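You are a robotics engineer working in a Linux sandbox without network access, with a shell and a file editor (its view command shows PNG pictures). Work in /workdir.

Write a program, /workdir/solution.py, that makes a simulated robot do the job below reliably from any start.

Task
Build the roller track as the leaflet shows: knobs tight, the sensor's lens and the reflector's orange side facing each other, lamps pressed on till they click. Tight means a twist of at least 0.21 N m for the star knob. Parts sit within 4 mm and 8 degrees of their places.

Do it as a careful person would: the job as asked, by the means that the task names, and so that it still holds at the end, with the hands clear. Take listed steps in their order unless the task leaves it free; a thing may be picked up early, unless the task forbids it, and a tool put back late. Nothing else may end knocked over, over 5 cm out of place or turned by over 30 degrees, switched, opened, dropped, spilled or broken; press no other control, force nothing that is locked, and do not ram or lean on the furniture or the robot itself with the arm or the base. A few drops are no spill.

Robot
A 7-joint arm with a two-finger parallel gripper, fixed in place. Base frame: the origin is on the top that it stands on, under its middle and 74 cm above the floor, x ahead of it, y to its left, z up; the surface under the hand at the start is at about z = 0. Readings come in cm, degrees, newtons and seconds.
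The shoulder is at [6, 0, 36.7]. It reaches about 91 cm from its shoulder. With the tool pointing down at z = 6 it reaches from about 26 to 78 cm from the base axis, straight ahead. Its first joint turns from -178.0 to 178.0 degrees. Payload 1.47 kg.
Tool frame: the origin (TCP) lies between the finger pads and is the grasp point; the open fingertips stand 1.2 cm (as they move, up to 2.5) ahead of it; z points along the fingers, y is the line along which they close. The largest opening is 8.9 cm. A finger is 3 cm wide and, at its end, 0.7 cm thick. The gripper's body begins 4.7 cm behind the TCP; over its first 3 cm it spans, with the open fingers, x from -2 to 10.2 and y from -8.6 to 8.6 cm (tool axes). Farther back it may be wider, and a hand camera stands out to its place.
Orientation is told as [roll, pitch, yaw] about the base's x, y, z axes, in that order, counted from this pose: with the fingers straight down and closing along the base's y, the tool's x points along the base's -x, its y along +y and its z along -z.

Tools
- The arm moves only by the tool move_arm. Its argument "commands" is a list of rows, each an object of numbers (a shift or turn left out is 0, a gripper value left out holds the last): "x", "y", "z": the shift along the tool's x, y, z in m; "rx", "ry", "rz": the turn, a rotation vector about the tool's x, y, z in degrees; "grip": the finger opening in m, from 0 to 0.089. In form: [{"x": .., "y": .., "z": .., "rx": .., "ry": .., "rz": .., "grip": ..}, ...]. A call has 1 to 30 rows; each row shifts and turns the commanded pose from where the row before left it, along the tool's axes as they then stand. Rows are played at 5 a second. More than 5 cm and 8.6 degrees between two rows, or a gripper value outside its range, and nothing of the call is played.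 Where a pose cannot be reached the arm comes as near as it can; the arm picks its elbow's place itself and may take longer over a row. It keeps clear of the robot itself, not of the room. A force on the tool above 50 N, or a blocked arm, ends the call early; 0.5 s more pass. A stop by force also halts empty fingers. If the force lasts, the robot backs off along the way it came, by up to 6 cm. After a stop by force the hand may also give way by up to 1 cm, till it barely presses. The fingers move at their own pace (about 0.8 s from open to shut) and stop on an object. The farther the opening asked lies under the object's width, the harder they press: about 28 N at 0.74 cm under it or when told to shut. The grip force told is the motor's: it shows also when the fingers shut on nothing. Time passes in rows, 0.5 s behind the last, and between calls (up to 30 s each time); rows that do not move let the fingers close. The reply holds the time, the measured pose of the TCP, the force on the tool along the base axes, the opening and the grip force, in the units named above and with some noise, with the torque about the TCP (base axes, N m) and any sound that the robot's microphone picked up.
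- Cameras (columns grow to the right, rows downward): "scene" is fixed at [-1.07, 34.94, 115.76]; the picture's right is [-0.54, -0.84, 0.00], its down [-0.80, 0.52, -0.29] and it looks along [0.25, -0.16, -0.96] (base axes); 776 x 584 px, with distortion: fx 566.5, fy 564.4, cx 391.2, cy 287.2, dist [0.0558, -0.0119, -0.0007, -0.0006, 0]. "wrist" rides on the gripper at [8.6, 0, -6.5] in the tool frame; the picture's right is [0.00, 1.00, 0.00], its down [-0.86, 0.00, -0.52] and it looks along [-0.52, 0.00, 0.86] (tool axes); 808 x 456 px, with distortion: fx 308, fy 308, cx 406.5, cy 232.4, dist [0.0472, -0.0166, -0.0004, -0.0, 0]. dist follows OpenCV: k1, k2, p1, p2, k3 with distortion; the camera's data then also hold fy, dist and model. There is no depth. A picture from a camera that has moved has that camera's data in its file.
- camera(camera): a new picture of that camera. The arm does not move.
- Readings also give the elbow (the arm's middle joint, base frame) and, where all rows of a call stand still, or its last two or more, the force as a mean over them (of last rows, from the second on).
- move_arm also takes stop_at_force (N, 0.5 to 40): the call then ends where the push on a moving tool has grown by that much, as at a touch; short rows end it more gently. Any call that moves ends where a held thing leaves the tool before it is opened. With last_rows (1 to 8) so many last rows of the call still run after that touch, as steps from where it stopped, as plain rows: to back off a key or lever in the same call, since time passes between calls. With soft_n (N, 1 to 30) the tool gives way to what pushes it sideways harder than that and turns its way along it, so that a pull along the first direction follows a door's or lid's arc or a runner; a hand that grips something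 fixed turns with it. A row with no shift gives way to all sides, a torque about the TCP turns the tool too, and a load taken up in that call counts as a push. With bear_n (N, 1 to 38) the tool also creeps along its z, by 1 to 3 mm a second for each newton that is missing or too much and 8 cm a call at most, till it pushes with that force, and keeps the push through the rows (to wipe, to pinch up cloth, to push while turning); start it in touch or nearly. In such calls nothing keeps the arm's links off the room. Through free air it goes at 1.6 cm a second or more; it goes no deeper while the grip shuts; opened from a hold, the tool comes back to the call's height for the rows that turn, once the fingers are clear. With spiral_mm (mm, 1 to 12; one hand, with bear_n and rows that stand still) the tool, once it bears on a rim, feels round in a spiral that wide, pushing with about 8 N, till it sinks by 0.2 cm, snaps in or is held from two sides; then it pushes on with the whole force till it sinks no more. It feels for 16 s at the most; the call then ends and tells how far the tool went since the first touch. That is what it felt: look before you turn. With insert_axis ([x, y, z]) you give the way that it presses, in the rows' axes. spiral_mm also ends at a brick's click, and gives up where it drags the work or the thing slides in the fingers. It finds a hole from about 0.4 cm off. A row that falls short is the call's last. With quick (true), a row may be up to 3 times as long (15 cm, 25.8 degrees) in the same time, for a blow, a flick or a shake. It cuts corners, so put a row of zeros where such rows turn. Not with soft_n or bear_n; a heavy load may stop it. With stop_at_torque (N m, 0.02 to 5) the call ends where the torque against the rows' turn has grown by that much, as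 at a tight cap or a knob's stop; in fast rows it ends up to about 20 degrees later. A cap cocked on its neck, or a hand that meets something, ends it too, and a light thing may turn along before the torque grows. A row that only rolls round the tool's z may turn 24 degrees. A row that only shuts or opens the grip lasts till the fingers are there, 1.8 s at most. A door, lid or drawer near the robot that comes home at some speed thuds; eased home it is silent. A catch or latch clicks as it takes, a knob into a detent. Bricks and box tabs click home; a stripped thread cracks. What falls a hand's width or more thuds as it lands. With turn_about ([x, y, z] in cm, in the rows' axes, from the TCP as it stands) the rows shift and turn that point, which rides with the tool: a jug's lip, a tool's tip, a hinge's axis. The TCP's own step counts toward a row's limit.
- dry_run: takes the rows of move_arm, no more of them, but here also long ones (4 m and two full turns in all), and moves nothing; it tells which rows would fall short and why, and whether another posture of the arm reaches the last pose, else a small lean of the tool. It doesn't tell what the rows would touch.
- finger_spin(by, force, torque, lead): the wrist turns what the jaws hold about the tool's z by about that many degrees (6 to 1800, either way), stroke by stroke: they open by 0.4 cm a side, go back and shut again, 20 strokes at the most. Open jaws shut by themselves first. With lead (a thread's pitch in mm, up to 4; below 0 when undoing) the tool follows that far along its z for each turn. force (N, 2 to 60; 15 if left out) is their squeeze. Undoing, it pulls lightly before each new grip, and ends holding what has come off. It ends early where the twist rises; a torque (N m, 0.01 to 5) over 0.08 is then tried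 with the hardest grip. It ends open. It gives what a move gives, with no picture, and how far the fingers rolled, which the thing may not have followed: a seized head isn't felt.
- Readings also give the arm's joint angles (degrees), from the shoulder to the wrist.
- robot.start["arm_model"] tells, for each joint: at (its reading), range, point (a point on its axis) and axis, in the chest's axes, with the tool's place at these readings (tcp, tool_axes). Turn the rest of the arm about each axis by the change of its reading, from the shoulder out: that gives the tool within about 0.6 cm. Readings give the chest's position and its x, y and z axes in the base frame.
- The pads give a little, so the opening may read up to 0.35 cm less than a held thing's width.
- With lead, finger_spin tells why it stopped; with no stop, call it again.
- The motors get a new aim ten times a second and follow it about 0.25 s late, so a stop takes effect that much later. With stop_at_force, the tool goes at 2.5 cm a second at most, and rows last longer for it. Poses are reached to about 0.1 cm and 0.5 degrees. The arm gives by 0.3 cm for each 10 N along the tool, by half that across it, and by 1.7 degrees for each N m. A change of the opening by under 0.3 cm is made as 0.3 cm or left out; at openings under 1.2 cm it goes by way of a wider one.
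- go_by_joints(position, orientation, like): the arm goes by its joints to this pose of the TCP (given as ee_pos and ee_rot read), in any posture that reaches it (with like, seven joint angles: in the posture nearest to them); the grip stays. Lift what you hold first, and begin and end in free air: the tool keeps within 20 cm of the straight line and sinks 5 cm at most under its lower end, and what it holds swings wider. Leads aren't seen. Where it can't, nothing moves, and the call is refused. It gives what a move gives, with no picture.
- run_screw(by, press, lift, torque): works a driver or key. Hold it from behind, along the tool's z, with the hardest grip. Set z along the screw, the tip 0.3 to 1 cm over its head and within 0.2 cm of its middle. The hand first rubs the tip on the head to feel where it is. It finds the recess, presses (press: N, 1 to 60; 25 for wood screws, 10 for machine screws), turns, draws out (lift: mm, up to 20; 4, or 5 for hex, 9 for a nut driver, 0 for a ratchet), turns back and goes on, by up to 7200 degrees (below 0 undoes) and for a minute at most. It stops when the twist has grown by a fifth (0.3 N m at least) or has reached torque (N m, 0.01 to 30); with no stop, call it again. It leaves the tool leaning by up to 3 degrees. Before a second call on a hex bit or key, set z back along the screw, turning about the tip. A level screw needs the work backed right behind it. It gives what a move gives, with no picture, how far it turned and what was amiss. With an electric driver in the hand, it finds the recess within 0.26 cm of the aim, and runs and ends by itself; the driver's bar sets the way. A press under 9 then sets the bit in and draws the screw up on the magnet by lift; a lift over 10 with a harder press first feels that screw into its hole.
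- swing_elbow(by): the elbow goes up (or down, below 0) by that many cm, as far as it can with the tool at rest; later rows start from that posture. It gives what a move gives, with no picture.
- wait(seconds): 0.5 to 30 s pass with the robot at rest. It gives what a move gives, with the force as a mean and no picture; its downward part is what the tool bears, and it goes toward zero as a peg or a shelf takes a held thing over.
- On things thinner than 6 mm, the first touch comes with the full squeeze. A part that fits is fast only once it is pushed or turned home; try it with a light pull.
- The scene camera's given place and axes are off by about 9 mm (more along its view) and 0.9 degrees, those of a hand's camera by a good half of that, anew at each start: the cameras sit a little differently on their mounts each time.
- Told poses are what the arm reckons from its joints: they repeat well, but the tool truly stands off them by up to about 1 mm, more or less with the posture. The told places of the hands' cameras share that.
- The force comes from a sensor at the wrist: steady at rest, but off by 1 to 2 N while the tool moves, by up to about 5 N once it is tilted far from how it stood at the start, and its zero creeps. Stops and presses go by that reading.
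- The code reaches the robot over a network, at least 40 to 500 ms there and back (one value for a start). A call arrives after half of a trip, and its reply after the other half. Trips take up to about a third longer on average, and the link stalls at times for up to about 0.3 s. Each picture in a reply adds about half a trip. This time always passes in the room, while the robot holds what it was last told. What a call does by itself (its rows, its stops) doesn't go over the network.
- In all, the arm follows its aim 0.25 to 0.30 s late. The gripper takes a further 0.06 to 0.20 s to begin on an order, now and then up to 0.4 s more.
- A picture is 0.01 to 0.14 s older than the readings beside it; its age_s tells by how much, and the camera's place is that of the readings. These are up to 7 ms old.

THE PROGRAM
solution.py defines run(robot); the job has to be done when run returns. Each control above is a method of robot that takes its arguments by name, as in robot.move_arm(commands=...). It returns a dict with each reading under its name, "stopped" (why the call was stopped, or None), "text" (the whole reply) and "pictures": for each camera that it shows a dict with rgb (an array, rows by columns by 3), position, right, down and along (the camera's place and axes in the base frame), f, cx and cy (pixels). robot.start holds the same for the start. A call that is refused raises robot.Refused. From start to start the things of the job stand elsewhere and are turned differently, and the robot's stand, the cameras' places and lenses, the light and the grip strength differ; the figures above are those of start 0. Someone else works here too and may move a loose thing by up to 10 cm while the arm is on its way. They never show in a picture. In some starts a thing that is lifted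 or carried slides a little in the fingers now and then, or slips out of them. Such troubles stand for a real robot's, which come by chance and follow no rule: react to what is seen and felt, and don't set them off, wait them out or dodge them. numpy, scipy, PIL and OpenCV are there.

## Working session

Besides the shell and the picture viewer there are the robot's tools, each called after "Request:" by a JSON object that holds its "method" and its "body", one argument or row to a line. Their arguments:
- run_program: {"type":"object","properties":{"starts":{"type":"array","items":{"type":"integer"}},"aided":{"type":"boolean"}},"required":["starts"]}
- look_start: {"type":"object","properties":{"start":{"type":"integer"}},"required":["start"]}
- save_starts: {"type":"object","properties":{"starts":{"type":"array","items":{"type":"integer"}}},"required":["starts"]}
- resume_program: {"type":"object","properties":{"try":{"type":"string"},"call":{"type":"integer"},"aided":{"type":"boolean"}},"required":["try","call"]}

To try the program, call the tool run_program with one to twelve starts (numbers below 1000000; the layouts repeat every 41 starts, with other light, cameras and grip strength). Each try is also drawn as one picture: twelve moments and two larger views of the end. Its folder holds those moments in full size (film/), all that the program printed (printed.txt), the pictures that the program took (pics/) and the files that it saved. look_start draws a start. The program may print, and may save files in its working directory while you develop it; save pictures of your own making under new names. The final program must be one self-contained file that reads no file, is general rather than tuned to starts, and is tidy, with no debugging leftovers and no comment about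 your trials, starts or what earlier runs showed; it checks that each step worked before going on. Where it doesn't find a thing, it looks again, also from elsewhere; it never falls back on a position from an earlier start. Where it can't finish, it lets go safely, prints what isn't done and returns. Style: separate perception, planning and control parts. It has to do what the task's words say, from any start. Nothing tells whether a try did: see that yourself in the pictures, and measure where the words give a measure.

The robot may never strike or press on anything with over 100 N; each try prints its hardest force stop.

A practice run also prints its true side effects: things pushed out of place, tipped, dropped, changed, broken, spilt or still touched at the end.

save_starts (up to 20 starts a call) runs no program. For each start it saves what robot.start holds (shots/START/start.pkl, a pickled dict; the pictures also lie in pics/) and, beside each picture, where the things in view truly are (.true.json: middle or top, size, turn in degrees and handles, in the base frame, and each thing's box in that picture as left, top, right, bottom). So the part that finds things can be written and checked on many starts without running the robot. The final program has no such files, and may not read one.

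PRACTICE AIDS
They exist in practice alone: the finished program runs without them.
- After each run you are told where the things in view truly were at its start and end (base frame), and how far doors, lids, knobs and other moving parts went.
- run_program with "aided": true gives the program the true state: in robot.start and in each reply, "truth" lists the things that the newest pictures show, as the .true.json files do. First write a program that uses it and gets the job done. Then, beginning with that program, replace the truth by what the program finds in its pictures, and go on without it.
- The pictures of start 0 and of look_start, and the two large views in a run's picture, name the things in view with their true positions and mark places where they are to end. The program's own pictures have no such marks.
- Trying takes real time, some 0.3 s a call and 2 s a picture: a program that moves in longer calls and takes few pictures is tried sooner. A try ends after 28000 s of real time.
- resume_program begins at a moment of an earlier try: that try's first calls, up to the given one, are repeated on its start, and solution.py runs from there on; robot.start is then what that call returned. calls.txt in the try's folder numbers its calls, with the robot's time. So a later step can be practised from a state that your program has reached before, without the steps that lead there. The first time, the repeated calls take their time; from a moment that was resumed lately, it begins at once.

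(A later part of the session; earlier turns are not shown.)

Request:
{"method": "run_program", "body": {
  "starts": [61,66,69,70,67,64,60,62,46,57,56,55],
  "aided": true
}}

```text
start 61: the program ran to its end; ended at 1775 s after 626 calls; force stops 0; side effects: none; picture: runs/036_start61/film.png
truly, at the start (base frame, cm): steel roller middle [19.9, 36.3, 2.4], turned 3.0 degrees; steel roller middle [13.0, 39.2, 1.2], turned -176.0 degrees; steel roller middle [32.5, 36.9, 2.4], turned 3.0 degrees; steel roller middle [36.7, 37.1, 2.4], turned 3.0 degrees; steel roller middle [61.5, 37.5, 1.2], turned -12.0 degrees; steel roller middle [49.2, 37.7, 2.4], turned 3.0 degrees; brake roller middle [28.3, 36.7, 2.4], turned 3.0 degrees; brake roller middle [40.9, 37.3, 2.4], turned 3.0 degrees; end stop middle [52.6, 37.8, 4.3], turned 3.0 degrees; guide rail middle [32.8, -21.1, 1.2], turned 5.0 degrees; guide rail middle [35.5, -27.9, 1.2], turned 0.0 degrees; parcel sensor middle [37.6, -45.4, 4.0], turned 151.0 degrees; reflector middle [57.2, -31.1, 4.0], turned 8.0 degrees; star knob middle [34.1, -17.2, 1.5], turned -94.0 degrees; star knob middle [30.5, -46.8, 1.5], turned 56.0 degrees; star knob middle [32.3, -33.6, 2.7], turned 125.0 degrees
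truly, at the end (base frame, cm): steel roller middle [32.6, 12.6, 5.3], turned -90.0 degrees; steel roller middle [32.5, 3.5, 5.3], turned 90.0 degrees; steel roller middle [32.5, 21.8, 5.3], turned -90.0 degrees; steel roller middle [32.5, 17.2, 5.3], turned -90.0 degrees; steel roller middle [32.5, -1.2, 5.3], turned -90.0 degrees; steel roller middle [32.5, 8.1, 5.3], turned -90.0 degrees; brake roller middle [32.6, -5.8, 5.3], turned -90.0 degrees; brake roller middle [32.5, -10.3, 5.3], turned -90.0 degrees; end stop middle [32.5, -14.6, 6.5], turned -90.0 degrees; guide rail middle [42.0, 5.8, 7.4], turned 90.0 degrees; guide rail middle [23.0, 5.7, 7.4], turned -90.0 degrees; parcel sensor middle [19.9, 0.1, 8.2], turned 90.0 degrees; reflector middle [45.1, 0.1, 8.2], turned -90.0 degrees; star knob middle [22.5, -7.8, 8.4], turned 179.0 degrees; star knob middle [42.5, -7.8, 8.4], turned -170.0 degrees; star knob middle [42.5, 19.2, 8.4], turned 149.0 degrees
Looking again: the fingers did not close on the star knob.
The roller track is built.

start 66: the program ran to its end; ended at 2146 s after 724 calls; force stops 0; side effects: none; picture: runs/036_start66/film.png
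truly, at the start (base frame, cm): steel roller middle [13.2, 45.3, 1.2], turned -13.0 degrees; steel roller middle [23.2, 48.5, 2.4], turned 0.0 degrees; steel roller middle [31.6, 48.5, 2.4], turned 0.0 degrees; steel roller middle [35.8, 48.5, 2.4], turned 0.0 degrees; steel roller middle [44.2, 48.5, 2.4], turned 0.0 degrees; steel roller middle [58.8, 46.5, 1.2], turned -14.0 degrees; brake roller middle [27.4, 48.5, 2.4], turned 0.0 degrees; brake roller middle [40.0, 48.5, 2.4], turned 0.0 degrees; end stop middle [51.8, 48.5, 4.3], turned 0.0 degrees; guide rail middle [43.7, -40.5, 1.2], turned 177.0 degrees; guide rail middle [46.2, -17.3, 1.2], turned -2.0 degrees; reflector middle [32.2, -5.1, 4.0], turned -117.0 degrees; star knob middle [21.7, -37.8, 1.5], turned -49.0 degrees; star knob middle [36.3, 2.0, 1.5], turned -164.0 degrees; star knob middle [29.6, -36.6, 1.5], turned -91.0 degrees; signal lamp middle [52.9, -28.4, 2.1], turned 139.0 degrees
truly, at the end (base frame, cm): steel roller middle [32.6, 18.1, 5.3], turned -90.0 degrees; steel roller middle [32.6, 22.6, 5.3], turned -90.0 degrees; steel roller middle [32.6, 31.8, 5.3], turned -90.0 degrees; steel roller middle [32.5, 27.2, 5.3], turned -90.0 degrees; steel roller middle [32.6, 13.4, 5.3], turned -90.0 degrees; steel roller middle [32.5, 8.8, 5.3], turned -90.0 degrees; brake roller middle [32.7, 4.3, 5.3], turned -90.0 degrees; brake roller middle [32.6, -0.4, 5.3], turned -90.0 degrees; end stop middle [32.5, -4.5, 6.5], turned -90.0 degrees; guide rail middle [23.0, 15.6, 7.4], turned -90.0 degrees; guide rail middle [42.1, 15.7, 7.4], turned 90.0 degrees; parcel sensor middle [19.9, 10.0, 8.2], turned 90.0 degrees; reflector middle [45.0, 10.0, 8.2], turned -90.0 degrees; star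 knob middle [42.5, 2.2, 8.4], turned 113.0 degrees; star knob middle [22.5, 2.2, 8.4], turned 145.0 degrees; star knob middle [42.5, 29.2, 8.4], turned -167.0 degrees
Looking again: the reflector slipped out of the fingers.
Looking again: the reflector does not sit as it should.
The roller track is built.

start 69: the program ran to its end; ended at 1924 s after 635 calls; force stops 0; side effects: none; picture: runs/036_start69/film.png
truly, at the start (base frame, cm): steel roller middle [28.0, 46.7, 2.4], turned -2.0 degrees; steel roller middle [32.2, 46.5, 2.4], turned -2.0 degrees; steel roller middle [40.6, 46.2, 2.4], turned -2.0 degrees; steel roller middle [44.8, 46.0, 2.4], turned -2.0 degrees; steel roller middle [53.2, 45.7, 2.4], turned -2.0 degrees; steel roller middle [57.4, 45.5, 2.4], turned -2.0 degrees; brake roller middle [11.3, 45.1, 1.2], turned -1.0 degrees; brake roller middle [49.0, 45.8, 2.4], turned -2.0 degrees; end stop middle [60.8, 45.4, 4.3], turned -2.0 degrees; guide rail middle [36.0, -17.7, 1.2], turned 3.0 degrees; guide rail middle [35.5, -22.9, 1.2], turned 0.0 degrees; parcel sensor middle [17.2, -12.0, 1.0], turned 13.0 degrees; reflector middle [35.2, -37.4, 5.2], turned 147.0 degrees; star knob middle [47.7, -36.6, 2.7], turned -171.0 degrees; star knob middle [13.9, -38.6, 1.5], turned 73.0 degrees; star knob middle [47.6, -0.3, 1.5], turned -27.0 degrees
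truly, at the end (base frame, cm): steel roller middle [32.5, 26.8, 5.3], turned -90.0 degrees; steel roller middle [32.5, 22.2, 5.3], turned -90.0 degrees; steel roller middle [32.5, 17.6, 5.3], turned -90.0 degrees; steel roller middle [32.5, 13.1, 5.3], turned -90.0 degrees; steel roller middle [32.5, 8.4, 5.3], turned -90.0 degrees; steel roller middle [32.6, 3.8, 5.3], turned -90.0 degrees; brake roller middle [32.6, -5.4, 5.3], turned -90.0 degrees; brake roller middle [32.5, -0.8, 5.3], turned -90.0 degrees; end stop middle [32.6, -9.6, 6.5], turned -90.0 degrees; guide rail middle [42.1, 10.7, 7.4], turned 90.0 degrees; guide rail middle [23.1, 10.8, 7.4], turned -90.0 degrees; parcel sensor middle [20.0, 5.0, 8.2], turned 90.0 degrees; reflector middle [45.1, 5.1, 8.2], turned -90.0 degrees; star knob middle [22.5, -2.8, 8.4], turned -171.0 degrees; star knob middle [22.5, 24.2, 8.4], turned -117.0 degrees; star knob middle [42.5, 24.2, 8.4], turned -10.0 degrees
Looking again: the guide rail is not where it was.
Looking again: the reflector is not where it was.
The roller track is built.

start 70: the program ran to its end; ended at 1857 s after 601 calls; force stops 0; side effects: none; picture: runs/036_start70/film.png
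truly, at the start (base frame, cm): steel roller middle [18.9, 53.0, 2.4], turned 2.0 degrees; steel roller middle [23.1, 53.1, 2.4], turned 2.0 degrees; steel roller middle [12.1, 48.9, 1.2], turned -5.0 degrees; steel roller middle [35.7, 53.5, 2.4], turned 2.0 degrees; steel roller middle [59.2, 55.8, 1.2], turned 1.0 degrees; steel roller middle [48.3, 53.8, 2.4], turned 2.0 degrees; brake roller middle [27.3, 53.2, 2.4], turned 2.0 degrees; brake roller middle [39.9, 53.6, 2.4], turned 2.0 degrees; end stop middle [51.7, 53.9, 4.3], turned 2.0 degrees; guide rail middle [35.5, -6.7, 1.2], turned 0.0 degrees; guide rail middle [38.2, -13.2, 1.2], turned -2.0 degrees; parcel sensor middle [35.4, -31.8, 4.0], turned -66.0 degrees; reflector middle [31.3, -33.8, 4.0], turned 72.0 degrees; star knob middle [32.2, 7.4, 1.5], turned 166.0 degrees; star knob middle [37.5, -1.6, 1.5], turned 13.0 degrees; star knob middle [44.6, -24.8, 2.7], turned 35.0 degrees
truly, at the end (base frame, cm): steel roller middle [32.6, 27.6, 5.3], turned -90.0 degrees; steel roller middle [32.5, 32.2, 5.3], turned -90.0 degrees; steel roller middle [32.5, 23.1, 5.3], turned -90.0 degrees; steel roller middle [32.6, 36.8, 5.3], turned -90.0 degrees; steel roller middle [32.6, 13.8, 5.3], turned 90.0 degrees; steel roller middle [32.6, 18.4, 5.3], turned -90.0 degrees; brake roller middle [32.6, 9.3, 5.3], turned -90.0 degrees; brake roller middle [32.5, 4.6, 5.3], turned -90.0 degrees; end stop middle [32.6, 0.5, 6.5], turned -90.0 degrees; guide rail middle [42.1, 20.7, 7.4], turned 90.0 degrees; guide rail middle [23.1, 20.8, 7.4], turned -90.0 degrees; parcel sensor middle [20.0, 15.0, 8.2], turned 90.0 degrees; reflector middle [45.0, 15.0, 8.2], turned -90.0 degrees; star knob middle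 [22.5, 34.2, 8.4], turned 52.0 degrees; star knob middle [42.5, 34.2, 8.4], turned -123.0 degrees; star knob middle [42.5, 7.2, 8.4], turned -59.0 degrees
The roller track is built.

start 67: the program ran to its end; ended at 1828 s after 644 calls; force stops 0; side effects: none; picture: runs/036_start67/film.png
truly, at the start (base frame, cm): steel roller middle [17.0, 44.8, 1.7], turned 102.0 degrees; steel roller middle [24.2, 36.5, 1.2], turned -86.0 degrees; steel roller middle [36.3, 54.5, 2.4], turned 13.0 degrees; steel roller middle [40.4, 55.4, 2.4], turned 13.0 degrees; steel roller middle [48.5, 57.4, 2.4], turned 13.0 degrees; steel roller middle [52.6, 58.3, 2.4], turned 13.0 degrees; brake roller middle [22.3, 56.2, 2.0], turned 78.0 degrees; brake roller middle [44.5, 56.4, 2.4], turned 13.0 degrees; end stop middle [55.9, 59.1, 4.3], turned 13.0 degrees; guide rail middle [27.2, -11.9, 1.2], turned -1.0 degrees; guide rail middle [48.6, 14.6, 1.2], turned 91.0 degrees; parcel sensor middle [38.9, -27.4, 5.2], turned -47.0 degrees; reflector middle [12.5, -38.7, 4.0], turned 158.0 degrees; star knob middle [29.3, 2.0, 1.5], turned 166.0 degrees; star knob middle [52.3, -29.1, 1.5], turned 27.0 degrees; star knob middle [38.3, 3.6, 1.5], turned -99.0 degrees
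truly, at the end (base frame, cm): steel roller middle [32.4, 27.3, 5.3], turned 90.0 degrees; steel roller middle [32.7, 31.8, 5.3], turned -90.0 degrees; steel roller middle [32.6, 22.6, 5.3], turned -90.0 degrees; steel roller middle [32.6, 18.0, 5.3], turned -90.0 degrees; steel roller middle [32.6, 13.5, 5.3], turned -90.0 degrees; steel roller middle [32.6, 8.8, 5.3], turned -90.0 degrees; brake roller middle [32.6, 4.2, 5.3], turned 90.0 degrees; brake roller middle [32.6, -0.4, 5.3], turned -90.0 degrees; end stop middle [32.4, -4.5, 6.5], turned 90.0 degrees; guide rail middle [42.1, 15.7, 7.4], turned 90.0 degrees; guide rail middle [23.0, 15.7, 7.4], turned -90.0 degrees; parcel sensor middle [20.0, 10.1, 8.2], turned 90.0 degrees; reflector middle [45.1, 10.0, 8.2], turned -90.0 degrees; star knob middle [42.5, 2.2, 8.4], turned -169.0 degrees; star knob middle [22.5, 29.2, 8.4], turned 12.0 degrees; star knob middle [22.5, 2.2, 8.4], turned -126.0 degrees
The roller track is built.

start 64: the program ran to its end; ended at 1932 s after 694 calls; force stops 0; side effects: none; picture: runs/036_start64/film.png
truly, at the start (base frame, cm): steel roller middle [-4.3, 40.1, 1.3], turned -35.0 degrees; steel roller middle [14.5, 41.6, 2.4], turned -2.0 degrees; steel roller middle [22.9, 41.3, 2.4], turned -2.0 degrees; steel roller middle [27.1, 41.2, 2.4], turned -2.0 degrees; steel roller middle [35.5, 41.0, 2.4], turned -2.0 degrees; steel roller middle [61.7, 34.3, 1.2], turned 56.0 degrees; brake roller middle [18.7, 41.5, 2.4], turned -2.0 degrees; brake roller middle [31.3, 41.1, 2.4], turned -2.0 degrees; end stop middle [43.1, 40.8, 4.3], turned -2.0 degrees; guide rail middle [30.3, -19.8, 1.2], turned 4.0 degrees; guide rail middle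 [31.1, -50.4, 1.2], turned 1.0 degrees; parcel sensor middle [15.4, -39.4, 4.0], turned -32.0 degrees; reflector middle [26.6, -28.3, 1.6], turned -90.0 degrees; star knob middle [33.5, -26.4, 1.5], turned 23.0 degrees; star knob middle [27.1, -3.8, 1.5], turned -68.0 degrees; star knob middle [15.5, -34.0, 1.5], turned 91.0 degrees
truly, at the end (base frame, cm): steel roller middle [32.5, -1.2, 5.3], turned -90.0 degrees; steel roller middle [32.5, 8.0, 5.3], turned -90.0 degrees; steel roller middle [32.6, 12.6, 5.3], turned -90.0 degrees; steel roller middle [32.6, 17.2, 5.3], turned -90.0 degrees; steel roller middle [32.7, 21.8, 5.3], turned -90.0 degrees; steel roller middle [32.6, 3.5, 5.3], turned 90.0 degrees; brake roller middle [32.6, -10.4, 5.3], turned -90.0 degrees; brake roller middle [32.6, -5.7, 5.3], turned -90.0 degrees; end stop middle [32.5, -14.5, 6.5], turned -90.0 degrees; guide rail middle [42.0, 5.8, 7.4], turned 90.0 degrees; guide rail middle [23.0, 5.7, 7.4], turned -90.0 degrees; parcel sensor middle [20.0, 0.0, 8.2], turned 90.0 degrees; reflector middle [45.1, 0.0, 8.2], turned -90.0 degrees; star knob middle [42.5, 19.2, 8.4], turned 130.0 degrees; star knob middle [22.5, 19.2, 8.4], turned 180.0 degrees; star knob middle [22.5, -7.8, 8.4], turned 150.0 degrees
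Looking again: the reflector is not where it was.
The roller track is built.

start 60: the program ran to its end; ended at 1998 s after 646 calls; force stops 0; side effects: none; picture: runs/036_start60/film.png
truly, at the start (base frame, cm): steel roller middle [19.0, 43.5, 2.4], turned 0.0 degrees; steel roller middle [9.8, 45.7, 1.2], turned -147.0 degrees; steel roller middle [10.8, 27.9, 1.2], turned -90.0 degrees; steel roller middle [32.1, 17.0, 1.2], turned 54.0 degrees; steel roller middle [44.2, 43.5, 2.4], turned 0.0 degrees; steel roller middle [48.4, 43.5, 2.4], turned 0.0 degrees; brake roller middle [27.4, 43.5, 2.4], turned 0.0 degrees; brake roller middle [55.0, 45.8, 1.2], turned -6.0 degrees; end stop middle [51.8, 43.5, 4.3], turned 0.0 degrees; guide rail middle [36.9, -16.9, 1.2], turned 2.0 degrees; guide rail middle [35.5, -22.9, 1.2], turned 0.0 degrees; parcel sensor middle [27.0, -42.1, 1.0], turned -98.0 degrees; reflector middle [20.5, -40.3, 4.0], turned -166.0 degrees; star knob middle [45.2, -33.7, 2.7], turned 45.0 degrees; star knob middle [13.6, -39.2, 1.5], turned -72.0 degrees; star knob middle [39.1, -34.1, 2.7], turned -139.0 degrees
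truly, at the end (base frame, cm): steel roller middle [32.5, 13.1, 5.3], turned -90.0 degrees; steel roller middle [32.5, 3.8, 5.3], turned 90.0 degrees; steel roller middle [32.5, 22.3, 5.3], turned -90.0 degrees; steel roller middle [32.5, 26.8, 5.3], turned 90.0 degrees; steel roller middle [32.5, 17.6, 5.3], turned -90.0 degrees; steel roller middle [32.5, 8.4, 5.3], turned -90.0 degrees; brake roller middle [32.5, -0.8, 5.3], turned -90.0 degrees; brake roller middle [32.5, -5.4, 5.3], turned -90.0 degrees; end stop middle [32.5, -9.5, 6.5], turned -90.0 degrees; guide rail middle [42.0, 10.6, 7.4], turned 90.0 degrees; guide rail middle [23.0, 10.8, 7.4], turned -90.0 degrees; parcel sensor middle [19.9, 5.0, 8.2], turned 90.0 degrees; reflector middle [45.1, 5.0, 8.2], turned -90.0 degrees; star knob middle [42.5, 24.2, 8.4], turned 22.0 degrees; star knob middle [22.5, 24.2, 8.4], turned -115.0 degrees; star knob middle [42.5, -2.8, 8.4], turned -35.0 degrees
Looking again: the star knob slipped out of the fingers.
The roller track is built.

start 62: the program ran to its end; ended at 1771 s after 621 calls; force stops 0; side effects: none; picture: runs/036_start62/film.png
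truly, at the start (base frame, cm): steel roller middle [19.0, 48.5, 2.4], turned 0.0 degrees; steel roller middle [23.2, 48.5, 2.4], turned 0.0 degrees; steel roller middle [31.6, 48.5, 2.4], turned 0.0 degrees; steel roller middle [30.5, 35.8, 1.2], turned -95.0 degrees; steel roller middle [44.2, 48.5, 2.4], turned 0.0 degrees; steel roller middle [48.4, 48.5, 2.4], turned 0.0 degrees; brake roller middle [15.1, 52.9, 1.2], turned 5.0 degrees; brake roller middle [57.2, 52.4, 1.2], turned -26.0 degrees; end stop middle [51.8, 48.5, 4.3], turned 0.0 degrees; guide rail middle [36.5, -12.8, 1.2], turned 0.0 degrees; guide rail middle [35.5, -17.9, 1.2], turned 0.0 degrees; parcel sensor middle [33.0, -28.6, 5.2], turned -176.0 degrees; reflector middle [26.5, -29.6, 5.2], turned 0.0 degrees; star knob middle [51.1, -38.2, 1.5], turned 173.0 degrees; star knob middle [52.3, -26.7, 1.5], turned 177.0 degrees; star knob middle [14.5, -35.9, 1.5], turned 101.0 degrees
truly, at the end (base frame, cm): steel roller middle [32.6, 13.5, 5.3], turned -90.0 degrees; steel roller middle [32.6, 22.6, 5.3], turned -90.0 degrees; steel roller middle [32.6, 27.3, 5.3], turned -90.0 degrees; steel roller middle [32.6, 31.8, 5.3], turned -90.0 degrees; steel roller middle [32.6, 18.0, 5.3], turned -90.0 degrees; steel roller middle [32.6, 8.9, 5.3], turned -90.0 degrees; brake roller middle [32.5, 4.2, 5.3], turned 90.0 degrees; brake roller middle [32.5, -0.4, 5.3], turned -90.0 degrees; end stop middle [32.5, -4.5, 6.5], turned -90.0 degrees; guide rail middle [42.0, 15.6, 7.4], turned 90.0 degrees; guide rail middle [22.9, 15.6, 7.4], turned -90.0 degrees; parcel sensor middle [20.0, 10.1, 8.2], turned 90.0 degrees; reflector middle [45.0, 10.1, 8.2], turned -90.0 degrees; star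 knob middle [42.5, 2.2, 8.4], turned -170.0 degrees; star knob middle [42.5, 29.2, 8.4], turned -146.0 degrees; star knob middle [22.5, 29.2, 8.4], turned 5.0 degrees
The roller track is built.

start 46: the program ran to its end; ended at 1886 s after 619 calls; force stops 0; side effects: none; picture: runs/036_start46/film.png
truly, at the start (base frame, cm): steel roller middle [25.5, 50.1, 1.2], turned 0.0 degrees; steel roller middle [33.4, 49.8, 2.4], turned 2.0 degrees; steel roller middle [41.8, 50.2, 2.4], turned 2.0 degrees; steel roller middle [37.7, 36.3, 1.2], turned 85.0 degrees; steel roller middle [54.4, 50.7, 2.4], turned 2.0 degrees; steel roller middle [58.6, 50.9, 2.4], turned 2.0 degrees; brake roller middle [37.6, 50.0, 2.4], turned 2.0 degrees; brake roller middle [50.2, 50.6, 2.4], turned 2.0 degrees; end stop middle [62.0, 51.1, 4.3], turned 2.0 degrees; guide rail middle [49.3, 13.4, 1.2], turned 92.0 degrees; guide rail middle [35.5, -17.9, 1.2], turned 0.0 degrees; parcel sensor middle [32.2, -4.3, 4.0], turned 4.0 degrees; reflector middle [55.7, -23.4, 4.0], turned 103.0 degrees; star knob middle [13.9, -31.2, 1.5], turned 40.0 degrees; star knob middle [43.1, -12.2, 1.5], turned 4.0 degrees; star knob middle [26.7, 5.8, 1.5], turned -106.0 degrees
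truly, at the end (base frame, cm): steel roller middle [32.6, 22.6, 5.3], turned -90.0 degrees; steel roller middle [32.6, 27.2, 5.3], turned -90.0 degrees; steel roller middle [32.6, 18.0, 5.3], turned -90.0 degrees; steel roller middle [32.5, 31.8, 5.3], turned 90.0 degrees; steel roller middle [32.6, 13.4, 5.3], turned -90.0 degrees; steel roller middle [32.5, 8.8, 5.3], turned -90.0 degrees; brake roller middle [32.3, 4.2, 5.3], turned -90.0 degrees; brake roller middle [32.3, -0.4, 5.3], turned -90.0 degrees; end stop middle [32.7, -4.6, 6.5], turned -90.0 degrees; guide rail middle [42.0, 15.7, 7.4], turned 90.0 degrees; guide rail middle [23.0, 15.6, 7.4], turned -90.0 degrees; parcel sensor middle [20.0, 10.1, 8.2], turned 90.0 degrees; reflector middle [45.1, 10.0, 8.2], turned -90.0 degrees; star knob middle [22.5, 2.2, 8.4], turned -158.0 degrees; star knob middle [42.5, 29.2, 8.4], turned 13.0 degrees; star knob middle [22.5, 29.2, 8.4], turned 11.0 degrees
Looking again: the reflector is not where it was.
The roller track is built.

start 57: the program ran to its end; ended at 1711 s after 584 calls; force stops 0; side effects: none; picture: runs/036_start57/film.png
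truly, at the start (base frame, cm): steel roller middle [22.0, 44.8, 2.4], turned 0.0 degrees; steel roller middle [11.0, 35.1, 1.2], turned 5.0 degrees; steel roller middle [34.6, 44.9, 2.4], turned 0.0 degrees; steel roller middle [38.8, 44.9, 2.4], turned 0.0 degrees; steel roller middle [47.2, 44.9, 2.4], turned 0.0 degrees; steel roller middle [38.9, 31.4, 1.2], turned 96.0 degrees; brake roller middle [30.4, 44.8, 2.4], turned 0.0 degrees; brake roller middle [43.0, 44.9, 2.4], turned 0.0 degrees; end stop middle [54.8, 44.9, 4.3], turned 0.0 degrees; guide rail middle [35.1, -16.0, 1.2], turned -1.0 degrees; guide rail middle [30.4, -23.4, 1.2], turned 2.0 degrees; parcel sensor middle [36.9, -10.6, 4.0], turned 30.0 degrees; reflector middle [43.5, -32.6, 5.2], turned -48.0 degrees; star knob middle [16.2, -36.7, 1.5], turned 75.0 degrees; star knob middle [26.9, -44.8, 1.5], turned 13.0 degrees; star knob middle [34.3, 0.6, 1.5], turned 104.0 degrees
truly, at the end (base frame, cm): steel roller middle [32.6, 8.5, 5.3], turned -90.0 degrees; steel roller middle [32.7, 17.7, 5.3], turned -90.0 degrees; steel roller middle [32.6, 22.2, 5.3], turned -90.0 degrees; steel roller middle [32.6, 13.1, 5.3], turned -90.0 degrees; steel roller middle [32.6, 3.8, 5.3], turned -90.0 degrees; steel roller middle [32.6, 26.8, 5.3], turned -90.0 degrees; brake roller middle [32.6, -0.7, 5.3], turned -90.0 degrees; brake roller middle [32.6, -5.4, 5.3], turned -90.0 degrees; end stop middle [32.6, -9.5, 6.5], turned -90.0 degrees; guide rail middle [42.1, 10.8, 7.4], turned 90.0 degrees; guide rail middle [23.1, 10.8, 7.4], turned -90.0 degrees; parcel sensor middle [20.0, 5.0, 8.2], turned 90.0 degrees; reflector middle [45.1, 5.0, 8.2], turned -90.0 degrees; star knob middle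 [22.5, 24.2, 8.4], turned -174.0 degrees; star knob middle [22.5, -2.8, 8.4], turned -27.0 degrees; star knob middle [42.5, 24.2, 8.4], turned 14.0 degrees
The roller track is built.

start 56: the program crashed; ended at 1075 s after 438 calls; force stops 0; side effects: none; picture: runs/036_start56/film.png
truly, at the start (base frame, cm): steel roller middle [23.3, 52.8, 2.4], turned 13.0 degrees; steel roller middle [27.4, 53.8, 2.4], turned 13.0 degrees; steel roller middle [35.6, 55.7, 2.4], turned 13.0 degrees; steel roller middle [39.7, 56.7, 2.4], turned 13.0 degrees; steel roller middle [47.9, 58.6, 2.4], turned 13.0 degrees; steel roller middle [51.9, 59.6, 2.4], turned 13.0 degrees; brake roller middle [8.1, 47.2, 1.2], turned 35.0 degrees; brake roller middle [43.8, 57.7, 2.4], turned 13.0 degrees; end stop middle [55.3, 60.4, 4.3], turned 13.0 degrees; guide rail middle [34.4, -7.2, 1.2], turned 1.0 degrees; guide rail middle [35.5, -12.9, 1.2], turned 0.0 degrees; parcel sensor middle [45.4, -34.0, 4.0], turned 122.0 degrees; reflector middle [42.3, -30.6, 4.0], turned -179.0 degrees; star knob middle [38.6, -34.5, 1.5], turned 31.0 degrees; star knob middle [48.1, -18.6, 2.7], turned -156.0 degrees; star knob middle [29.5, -32.7, 1.5], turned 121.0 degrees
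truly, at the end (base frame, cm): steel roller middle [32.6, 36.8, 5.3], turned -90.0 degrees; steel roller middle [32.6, 32.3, 5.3], turned -90.0 degrees; steel roller middle [32.6, 27.6, 5.3], turned -90.0 degrees; steel roller middle [32.5, 23.1, 5.3], turned -90.0 degrees; steel roller middle [32.6, 18.5, 5.3], turned -90.0 degrees; steel roller middle [32.6, 13.9, 5.3], turned -90.0 degrees; brake roller middle [32.3, 9.2, 5.3], turned 90.0 degrees; brake roller middle [32.3, 4.6, 5.3], turned -90.0 degrees; end stop middle [32.7, 0.5, 6.5], turned -90.0 degrees; guide rail middle [42.0, 20.8, 7.4], turned 90.0 degrees; guide rail middle [23.0, 20.8, 7.4], turned -90.0 degrees; parcel sensor middle [45.4, -34.0, 4.0], turned 122.0 degrees; reflector middle [42.3, -30.6, 4.0], turned -179.0 degrees; star knob middle [38.6, -34.5, 1.5], turned 31.0 degrees; star knob middle [48.1, -18.6, 2.7], turned -156.0 degrees; star knob middle [29.5, -32.7, 1.5], turned 121.0 degrees
~~~~^^^^^^
  File "solution.py", line 2458, in take
    arm, correction = self.arm, self.grasp(move)
                                ~~~~~~~~~~^^^^^^
  File "solution.py", line 2739, in f
    t=_time.process_time();r=o(self,*a,**k)
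                             ~^^^^^^^^^^^^^
  File "solution.py", line 2438, in grasp
    correction = self.approach(move)
  File "solution.py", line 2739, in f
    t=_time.process_time();r=o(self,*a,**k)
                             ~^^^^^^^^^^^^^
  File "solution.py", line 2420, in approach
    strays = scene.strays(view, part)
  File "solution.py", line 1386, in strays
    return [part for part in near if self.refitted(part, view)[1] < 0.2]
                                     ~~~~~~~~~~~~~^^^^^^^^^^^^
  File "solution.py", line 2739, in f
    t=_time.process_time();r=o(self,*a,**k)
                             ~^^^^^^^^^^^^^
  File "solution.py", line 1372, in refitted
    return near_or_far(judged(part.kind, part.pose, [view], self.solid(part), RESTING, reaches)
                       for reaches in ((4, 3, 2, 2), (12, 8, 5, 3, 2, 2)))
  File "solution.py", line 1245, in near_or_far
    near, far = fits
    ^^^^^^^^^
  File "solution.py", line 1372, in <genexpr>
    return near_or_far(judged(part.kind, part.pose, [view], self.solid(part), RESTING, reaches)
                       ~~~~~~^^^^^^^^^^^^^^^^^^^^^^^^^^^^^^^^^^^^^^^^^^^^^^^^^^^^^^^^^^^^^^^^^^
  File "solution.py", line 993, in judged
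    paints = agreement(kind, place[None], views)[1][0]
             ~~~~~~~~~^^^^^^^^^^^^^^^^^^^^^^^^^^
  File "solution.py", line 899, in agreement
    weight, like = view.testimony(points[near_side], cue)
                   ~~~~~~~~~~~~~~^^^^^^^^^^^^^^^^^^^^^^^^
  File "solution.py", line 633, in testimony
    return seen & self.telling[paint][cells], self.likeness(paint, pixels)
                                              ~~~~~~~~~~~~~^^^^^^^^^^^^^^^
  File "solution.py", line 585, in likeness
    self.maps[paint] = np.round(255 * self.paint_map(paint)).astype(np.uint8)
                                      ~~~~~~~~~~~~~~^^^^^^^
  File "solution.py", line 604, in paint_map
    usual = cv2.medianBlur(np.clip(value * 100, 1, 255).astype(np.uint8), int(4000 / self.eye[2]) | 1) / 100
            ~~~~~~~~~~~~~~^^^^^^^^^^^^^^^^^^^^^^^^^^^^^^^^^^^^^^^^^^^^^^^^^^^^^^^^^^^^^^^^^^^^^^^^^^^^
cv2.error: OpenCV(4.12.0) /io/opencv/modules/imgproc/src/median_blur.simd.hpp:242: error: (-215:Assertion failed) k < 16 in function 'medianBlur_8u_O1'

start 55: the program ran to its end; ended at 1875 s after 651 calls; force stops 0; side effects: none; picture: runs/036_start55/film.png
truly, at the start (base frame, cm): steel roller middle [19.5, 46.8, 2.4], turned -2.0 degrees; steel roller middle [31.4, 30.6, 1.2], turned -90.0 degrees; steel roller middle [32.1, 46.3, 2.4], turned -2.0 degrees; steel roller middle [36.3, 46.2, 2.4], turned -2.0 degrees; steel roller middle [44.7, 45.9, 2.4], turned -2.0 degrees; steel roller middle [60.6, 47.1, 1.2], turned 15.0 degrees; brake roller middle [10.8, 42.1, 1.2], turned 3.0 degrees; brake roller middle [40.5, 46.0, 2.4], turned -2.0 degrees; end stop middle [52.3, 45.6, 4.3], turned -2.0 degrees; guide rail middle [31.1, -16.3, 1.2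], turned 4.0 degrees; guide rail middle [35.5, -22.9, 1.2], turned 0.0 degrees; parcel sensor middle [9.9, -48.2, 1.0], turned 55.0 degrees; reflector middle [48.4, -41.3, 4.0], turned -149.0 degrees; star knob middle [52.1, -34.3, 1.3], turned 2.0 degrees; star knob middle [21.1, -41.8, 1.5], turned 52.0 degrees; star knob middle [28.2, -28.3, 2.7], turned 133.0 degrees
truly, at the end (base frame, cm): steel roller middle [32.5, 8.4, 5.3], turned -90.0 degrees; steel roller middle [32.5, 26.8, 5.3], turned -90.0 degrees; steel roller middle [32.5, 22.2, 5.3], turned -90.0 degrees; steel roller middle [32.5, 17.6, 5.3], turned -90.0 degrees; steel roller middle [32.5, 12.9, 5.3], turned -90.0 degrees; steel roller middle [32.5, 3.8, 5.3], turned 90.0 degrees; brake roller middle [32.3, -0.8, 5.3], turned -90.0 degrees; brake roller middle [32.6, -5.4, 5.3], turned -90.0 degrees; end stop middle [32.6, -9.5, 6.5], turned -90.0 degrees; guide rail middle [41.9, 10.7, 7.4], turned 90.0 degrees; guide rail middle [22.9, 10.7, 7.4], turned -90.0 degrees; parcel sensor middle [20.0, 5.0, 8.2], turned 90.0 degrees; reflector middle [45.0, 5.0, 8.2], turned -90.0 degrees; star knob middle [42.5, -2.8, 8.4], turned 24.0 degrees; star knob middle [22.5, 24.2, 8.4], turned -175.0 degrees; star knob middle [22.5, -2.8, 8.4], turned 134.0 degrees
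Looking again: the steel roller is not where it was.
Looking again: the fingers did not close on the steel roller.
The roller track is built.
```

```bash
cd /workdir; ls runs/036_start61/film | tail -4; cat v/bench.out | cut -c1-230 | grep -v "^   " | tail -70; sed -n '/def paint_map/,/def learn_backdrop/p' src/d_vision.py
```

```text
08_943s.png
09_1139s.png
10_1540s.png
11_1775s.png
033_start16#352 ['end stop'] 5 7s True [('end stop', [0.5, -1.0, 6.8], 0.07, 0.74, 'ERR 0.1')]   
033_start16#392 ['end stop'] 5 4s True [('end stop', [-7.2, 34.9, 3.0], -0.01, 0.81, 'ERR 0.1')]   
033_start16#459 ['end stop'] 5 7s True [('end stop', [-3.0, 35.6, 3.2], -0.0, 0.64, 'ERR 0.2')]   
033_start16#479 ['end stop'] 5 11s True [('end stop', [0.6, 36.0, 3.1], 0.05, 0.69, 'ERR 0.1')]   
033_start16#499 ['end stop'] 5 6s True [('end stop', [4.0, 36.1, 3.1], 0.05, 0.7, 'ERR 0.1')]   
033_start16#519 ['end stop'] 5 7s True [('end stop', [7.7, 36.1, 3.1], -0.05, 0.69, 'ERR 0.1')]   
033_start16#539 ['end stop'] 5 7s True [('end stop', [11.5, 36.0, 3.2], 0.0, 0.64, 'ERR 0.2')]   
033_start16#560 ['end stop'] 5 33s True [('end stop', [15.2, 35.9, 3.1], 0.04, 0.68, 'ERR 0.2')]   
033_start16#581 ['end stop'] 5 9s True [('end stop', [18.7, 35.8, 3.2], 0.0, 0.64, 'ERR 0.2')]   
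033_start16#602 ['end stop'] 5 12s True [('end stop', [22.1, 35.4, 3.0], -0.03, 0.72, 'ERR 0.1')]   
033_start16#638 ['guide rail'] 5 5s True [('guide rail', [-2.2, -32.4, 1.2], 1.0, 0.9, 'ERR 0.1')]   
033_start16#781 ['star knob'] 5 1s True [('star knob', [-17.1, -39.1, 1.3], 0.25, 0.76, 'ERR 0.1')]   
033_start19#202 ['brake roller'] 5 1s True [('brake roller', [24.8, 36.5, 1.3], 0.0, 0.8, 'ERR 0.1')]   
033_start19#372 ['star knob'] 5 28s True [('star knob', [4.7, 10.7, 7.2], 0.51, 0.66, 'ERR 0.1')]   
033_start19#482 ['star knob'] 5 1s True [('star knob', [29.3, -49.9, 1.5], -0.0, 0.78, 'ERR 0.0')]   
033_start21#331 ['star knob'] 5 1s True [('star knob', [26.0, -46.1, 1.2], 0.22, 0.81, 'ERR 0.1')]   
033_start21#615 ['green lamp'] 5 12s True [('green lamp', [10.7, 3.0, 8.5], 1.0, 0.57, 'ERR -1.0')]   
033_start23#317 ['guide rail'] 5 46s True [('guide rail', [5.5, 1.6, 8.3], 0.0, 0.81, 'ERR 0.0')]   
033_start23#352 ['guide rail'] 5 4s True [('guide rail', [12.0, 52.2, 1.2], 1.0, 0.98, 'ERR 0.1')]   
033_start23#411 ['reflector'] 5 26s True [('reflector', [-5.9, -32.3, 1.6], -0.0, 0.57, 'ERR 0.0')]   
033_start24#263 ['guide rail'] 5 5s True [('guide rail', [3.9, -26.4, 1.2], 1.0, 0.88, 'ERR 0.2')]   
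033_start26#107 ['star knob'] 5 2s True [('star knob', [5.8, -10.5, 1.5], -0.0, 0.73, 'ERR 0.0')]   
033_start27#89 ['steel roller'] 5 11s True [('steel roller', [17.2, 17.8, 1.2], -0.0, 0.7, 'ERR 0.1')]   
033_start5#253 ['end stop'] 3 4s True [('end stop', [34.9, 23.2, 0.5], -0.0, 0.75, 'ERR 0.3')]   
033_start5#271 ['end stop'] 2 0s True [('end stop', [35.9, 25.2, 0.5], 0.0, 0.7, 'ERR 0.4')]   
033_start5#316 ['end stop'] 3 1s True [('end stop', [33.3, 20.2, 0.2], 0.0, 0.75, 'ERR 0.2')]   
033_start5#334 ['end stop'] 3 16s True [('end stop', [32.6, 18.7, 0.3], 0.07, 0.64, 'ERR 0.2')]   
033_start5#354 ['end stop'] 3 4s True [('end stop', [34.0, 25.0, 0.2], 0.0, 0.67, 'ERR 0.1')]   
033_start5#371 ['end stop'] 3 1s True [('end stop', [32.7, 22.1, 0.2], -0.0, 0.64, 'ERR 0.2')]   
033_start5#389 ['end stop'] 3 7s True [('end stop', [31.4, 19.3, 0.2], -0.0, 0.73, 'ERR 0.2')]   
033_start5#407 ['end stop'] 3 4s True [('end stop', [28.8, 19.9, 0.2], -0.0, 0.66, 'ERR 0.2')]   
033_start5#443 ['guide rail'] 5 7s True [('guide rail', [2.9, -33.0, 1.2], 1.0, 0.89, 'ERR 0.1')]   
033_start5#649 ['star knob'] 5 2s True [('star knob', [-0.6, -26.5, 1.5], -0.0, 0.79, 'ERR 0.1')]   
033_start5#673 ['star knob'] 5 1s True [('star knob', [-4.4, -44.2, 2.7], -0.0, 0.67, 'ERR 0.1')]   
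034_start10#463 ['star knob'] 5 3s True [('star knob', [19.7, -14.6, 1.9], -1.0, 0.76, 'ERR 0.1')]   
034_start10#752 ['reflector'] 5 5s True [('reflector', [12.6, -3.9, 8.2], 1.0, 0.76, 'ERR 0.1')]   
034_start11#261 ['brake roller'] 2 5s True [('brake roller', [39.0, 23.5, 1.7], 0.03, 0.73, 'ERR 0.5')]   
034_start11#349 ['end stop'] 5 3s True [('end stop', [19.3, 34.7, 4.3], 1.0, 0.69, 'ERR 0.1')]   
034_start13#306 ['guide rail'] 4 37s True [('guide rail', [10.3, -19.0, 8.6], -0.73, 0.75, 'ERR 0.1')]   
034_start13#321 ['guide rail'] 3 30s True [('guide rail', [10.2, -19.0, 8.8], -0.71, 0.8, 'ERR 0.3'), ('end stop', [-0.7, -18.7, 6.5], 1.0, 0.58, 'ERR 0.6')]   
034_start13#352 ['guide rail'] 5 4s True [('guide rail', [11.8, -28.3, 1.2], 1.0, 0.89, 'ERR 0.0')]   
034_start14#360 ['star knob'] 5 1s True [('star knob', [-12.0, -53.8, 1.5], -0.0, 0.8, 'ERR 0.1')]   
034_start14#659 ['red lamp'] 5 2s True [('red lamp', [16.6, 0.6, 1.8], 1.0, 0.7, 'ERR -1.0')]   
034_start14#736 ['reflector'] 5 4s True [('reflector', [12.5, -4.0, 8.2], 1.0, 0.68, 'ERR 0.1')]   
034_start14#760 ['reflector'] 4 37s False []   
034_start15#305 ['guide rail'] 5 2s True [('guide rail', [-9.6, 1.7, 7.4], 1.0, 0.73, 'ERR 0.1')] DISPL ['roller 3'] 
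034_start15#356 ['steel roller'] 4 2s True [('steel roller', [-0.0, 4.1, 5.3], -0.0, 0.78, 'ERR 0.1')] DISPL ['far guide rail'] 
034_start15#664 ['sensor'] 5 6s True [('sensor', [5.9, -35.7, 1.0], -0.02, 0.65, 'ERR 0.3')]   
034_start15#702 ['sensor'] 5 1s True [('sensor', [6.1, -35.5, 1.0], -0.0, 0.64, 'ERR 0.1')]   
034_start15#738 ['sensor'] 5 2s True [('sensor', [11.6, -31.0, 1.1], -0.0, 0.74, 'ERR 0.2')]   
034_start15#776 ['sensor'] 5 12s True [('sensor', [15.1, -29.9, 4.0], 1.0, 0.59, 'ERR 0.1')]   
034_start15#811 ['sensor'] 4 15s True [('sensor', [-12.5, -4.0, 8.0], 1.0, 0.58, 'ERR 0.2')]   
034_start17#104 ['star knob'] 4 5s True [('star knob', [4.7, -22.0, 1.5], 0.0, 0.73, 'ERR 0.1')]   
034_start17#625 ['green lamp'] 5 1s True [('green lamp', [19.9, -29.8, 2.0], 1.0, 0.84, 'ERR -1.0')]   
034_start17#702 ['reflector'] 5 3s True [('reflector', [12.5, -4.0, 8.2], 1.0, 0.71, 'ERR 0.1')]   
034_start17#857 ['reflector'] 4 52s False []   
034_start17#875 ['reflector'] 5 58s False []   
034_start17#1008 ['reflector'] 4 67s False []   
034_start17#1031 ['reflector'] 5 28s True [('reflector', [12.6, -3.9, 8.2], 1.0, 0.71, 'ERR 0.0')]   
034_start17#1050 ['reflector'] 5 61s False []   
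034_start18#451 ['star knob'] 2 1s True [('star knob', [-10.0, 15.2, 8.7], 1.0, 0.63, 'ERR 0.1')]   
034_start18#553 ['reflector'] 5 43s True [('reflector', [14.5, -12.9, 0.6], -0.0, 0.81, 'ERR 0.1')]   
034_start18#569 ['reflector'] 5 31s True [('reflector', [14.4, -12.9, 0.7], 0.04, 0.59, 'ERR 0.1')]   
034_start18#590 ['reflector'] 5 2s True [('reflector', [15.4, -10.3, 0.6], 0.0, 0.75, 'ERR 0.1')]   
034_start8#104 ['steel roller'] 5 29s True [('steel roller', [1.9, 3.2, 4.4], 0.45, 0.76, 'ERR 0.0')]   
034_start8#120 ['steel roller'] 4 24s True [('steel roller', [1.8, 3.3, 4.4], 0.45, 0.79, 'ERR 0.1')]   
034_start8#174 ['steel roller'] 2 1s True [('steel roller', [28.5, 36.6, 1.2], 0.0, 0.77, 'ERR 0.1')]   
034_start8#317 ['steel roller'] 3 1s True [('steel roller', [29.7, -32.5, 1.2], -0.0, 0.69, 'ERR 0.1')]   
034_start8#594 ['steel roller'] 4 21s False []   
034_start8#658 ['steel roller'] 5 27s False []   
    def paint_map(self, paint):
        hue, saturation, value = cv2.split(cv2.cvtColor(self.image(), cv2.COLOR_RGB2HSV))
        saturation = saturation * value / (value + 0.04)
        if paint in COLOURS:
            middle, spread, low, high = COLOURS[paint]
            return (ramp(np.abs(wrapped(hue - middle)), spread + 3, spread - 3) * ramp(value, 0.08, 0.18)
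                    * ramp(saturation, low - 0.07, low + 0.07) * ramp(saturation, high + 0.07, high - 0.07))
        if paint == BLACK:
            return ramp(value, 0.62, 0.38) * ramp(saturation * value, 0.17, 0.09)
        if paint == WHITE:
            return ramp(saturation, 0.36, 0.2) * ramp(value, 0.3, 0.5)
        if paint == PAPER:
            red, _, blue = cv2.split(cv2.blur(self.image(), (3, 3)))
            warmth = (red - blue) / (value + 0.05)
            return ramp(warmth, 0.005, 0.04) * ramp(warmth, 0.22, 0.15)
        if paint == BRIGHT:
            usual = cv2.medianBlur(np.clip(value * 100, 1, 255).astype(np.uint8), int(4000 / self.eye[2]) | 1) / 100
            return ramp(value / np.maximum(usual, 0.95 * np.median(value)), 1.08, 1.25) * ramp(saturation, 0.3, 0.18)
        size = 0.3 * self.focal[0] / self.eye[2]
        change = np.hypot(*np.gradient(cv2.GaussianBlur(np.log(value + 0.1), (0, 0), size / 2))) * size
        return ramp(cv2.GaussianBlur(change, (0, 0), size), 0.04, 0.14) * ramp(saturation * value, 0.25, 0.12)

    def learn_backdrop(self, known):
```

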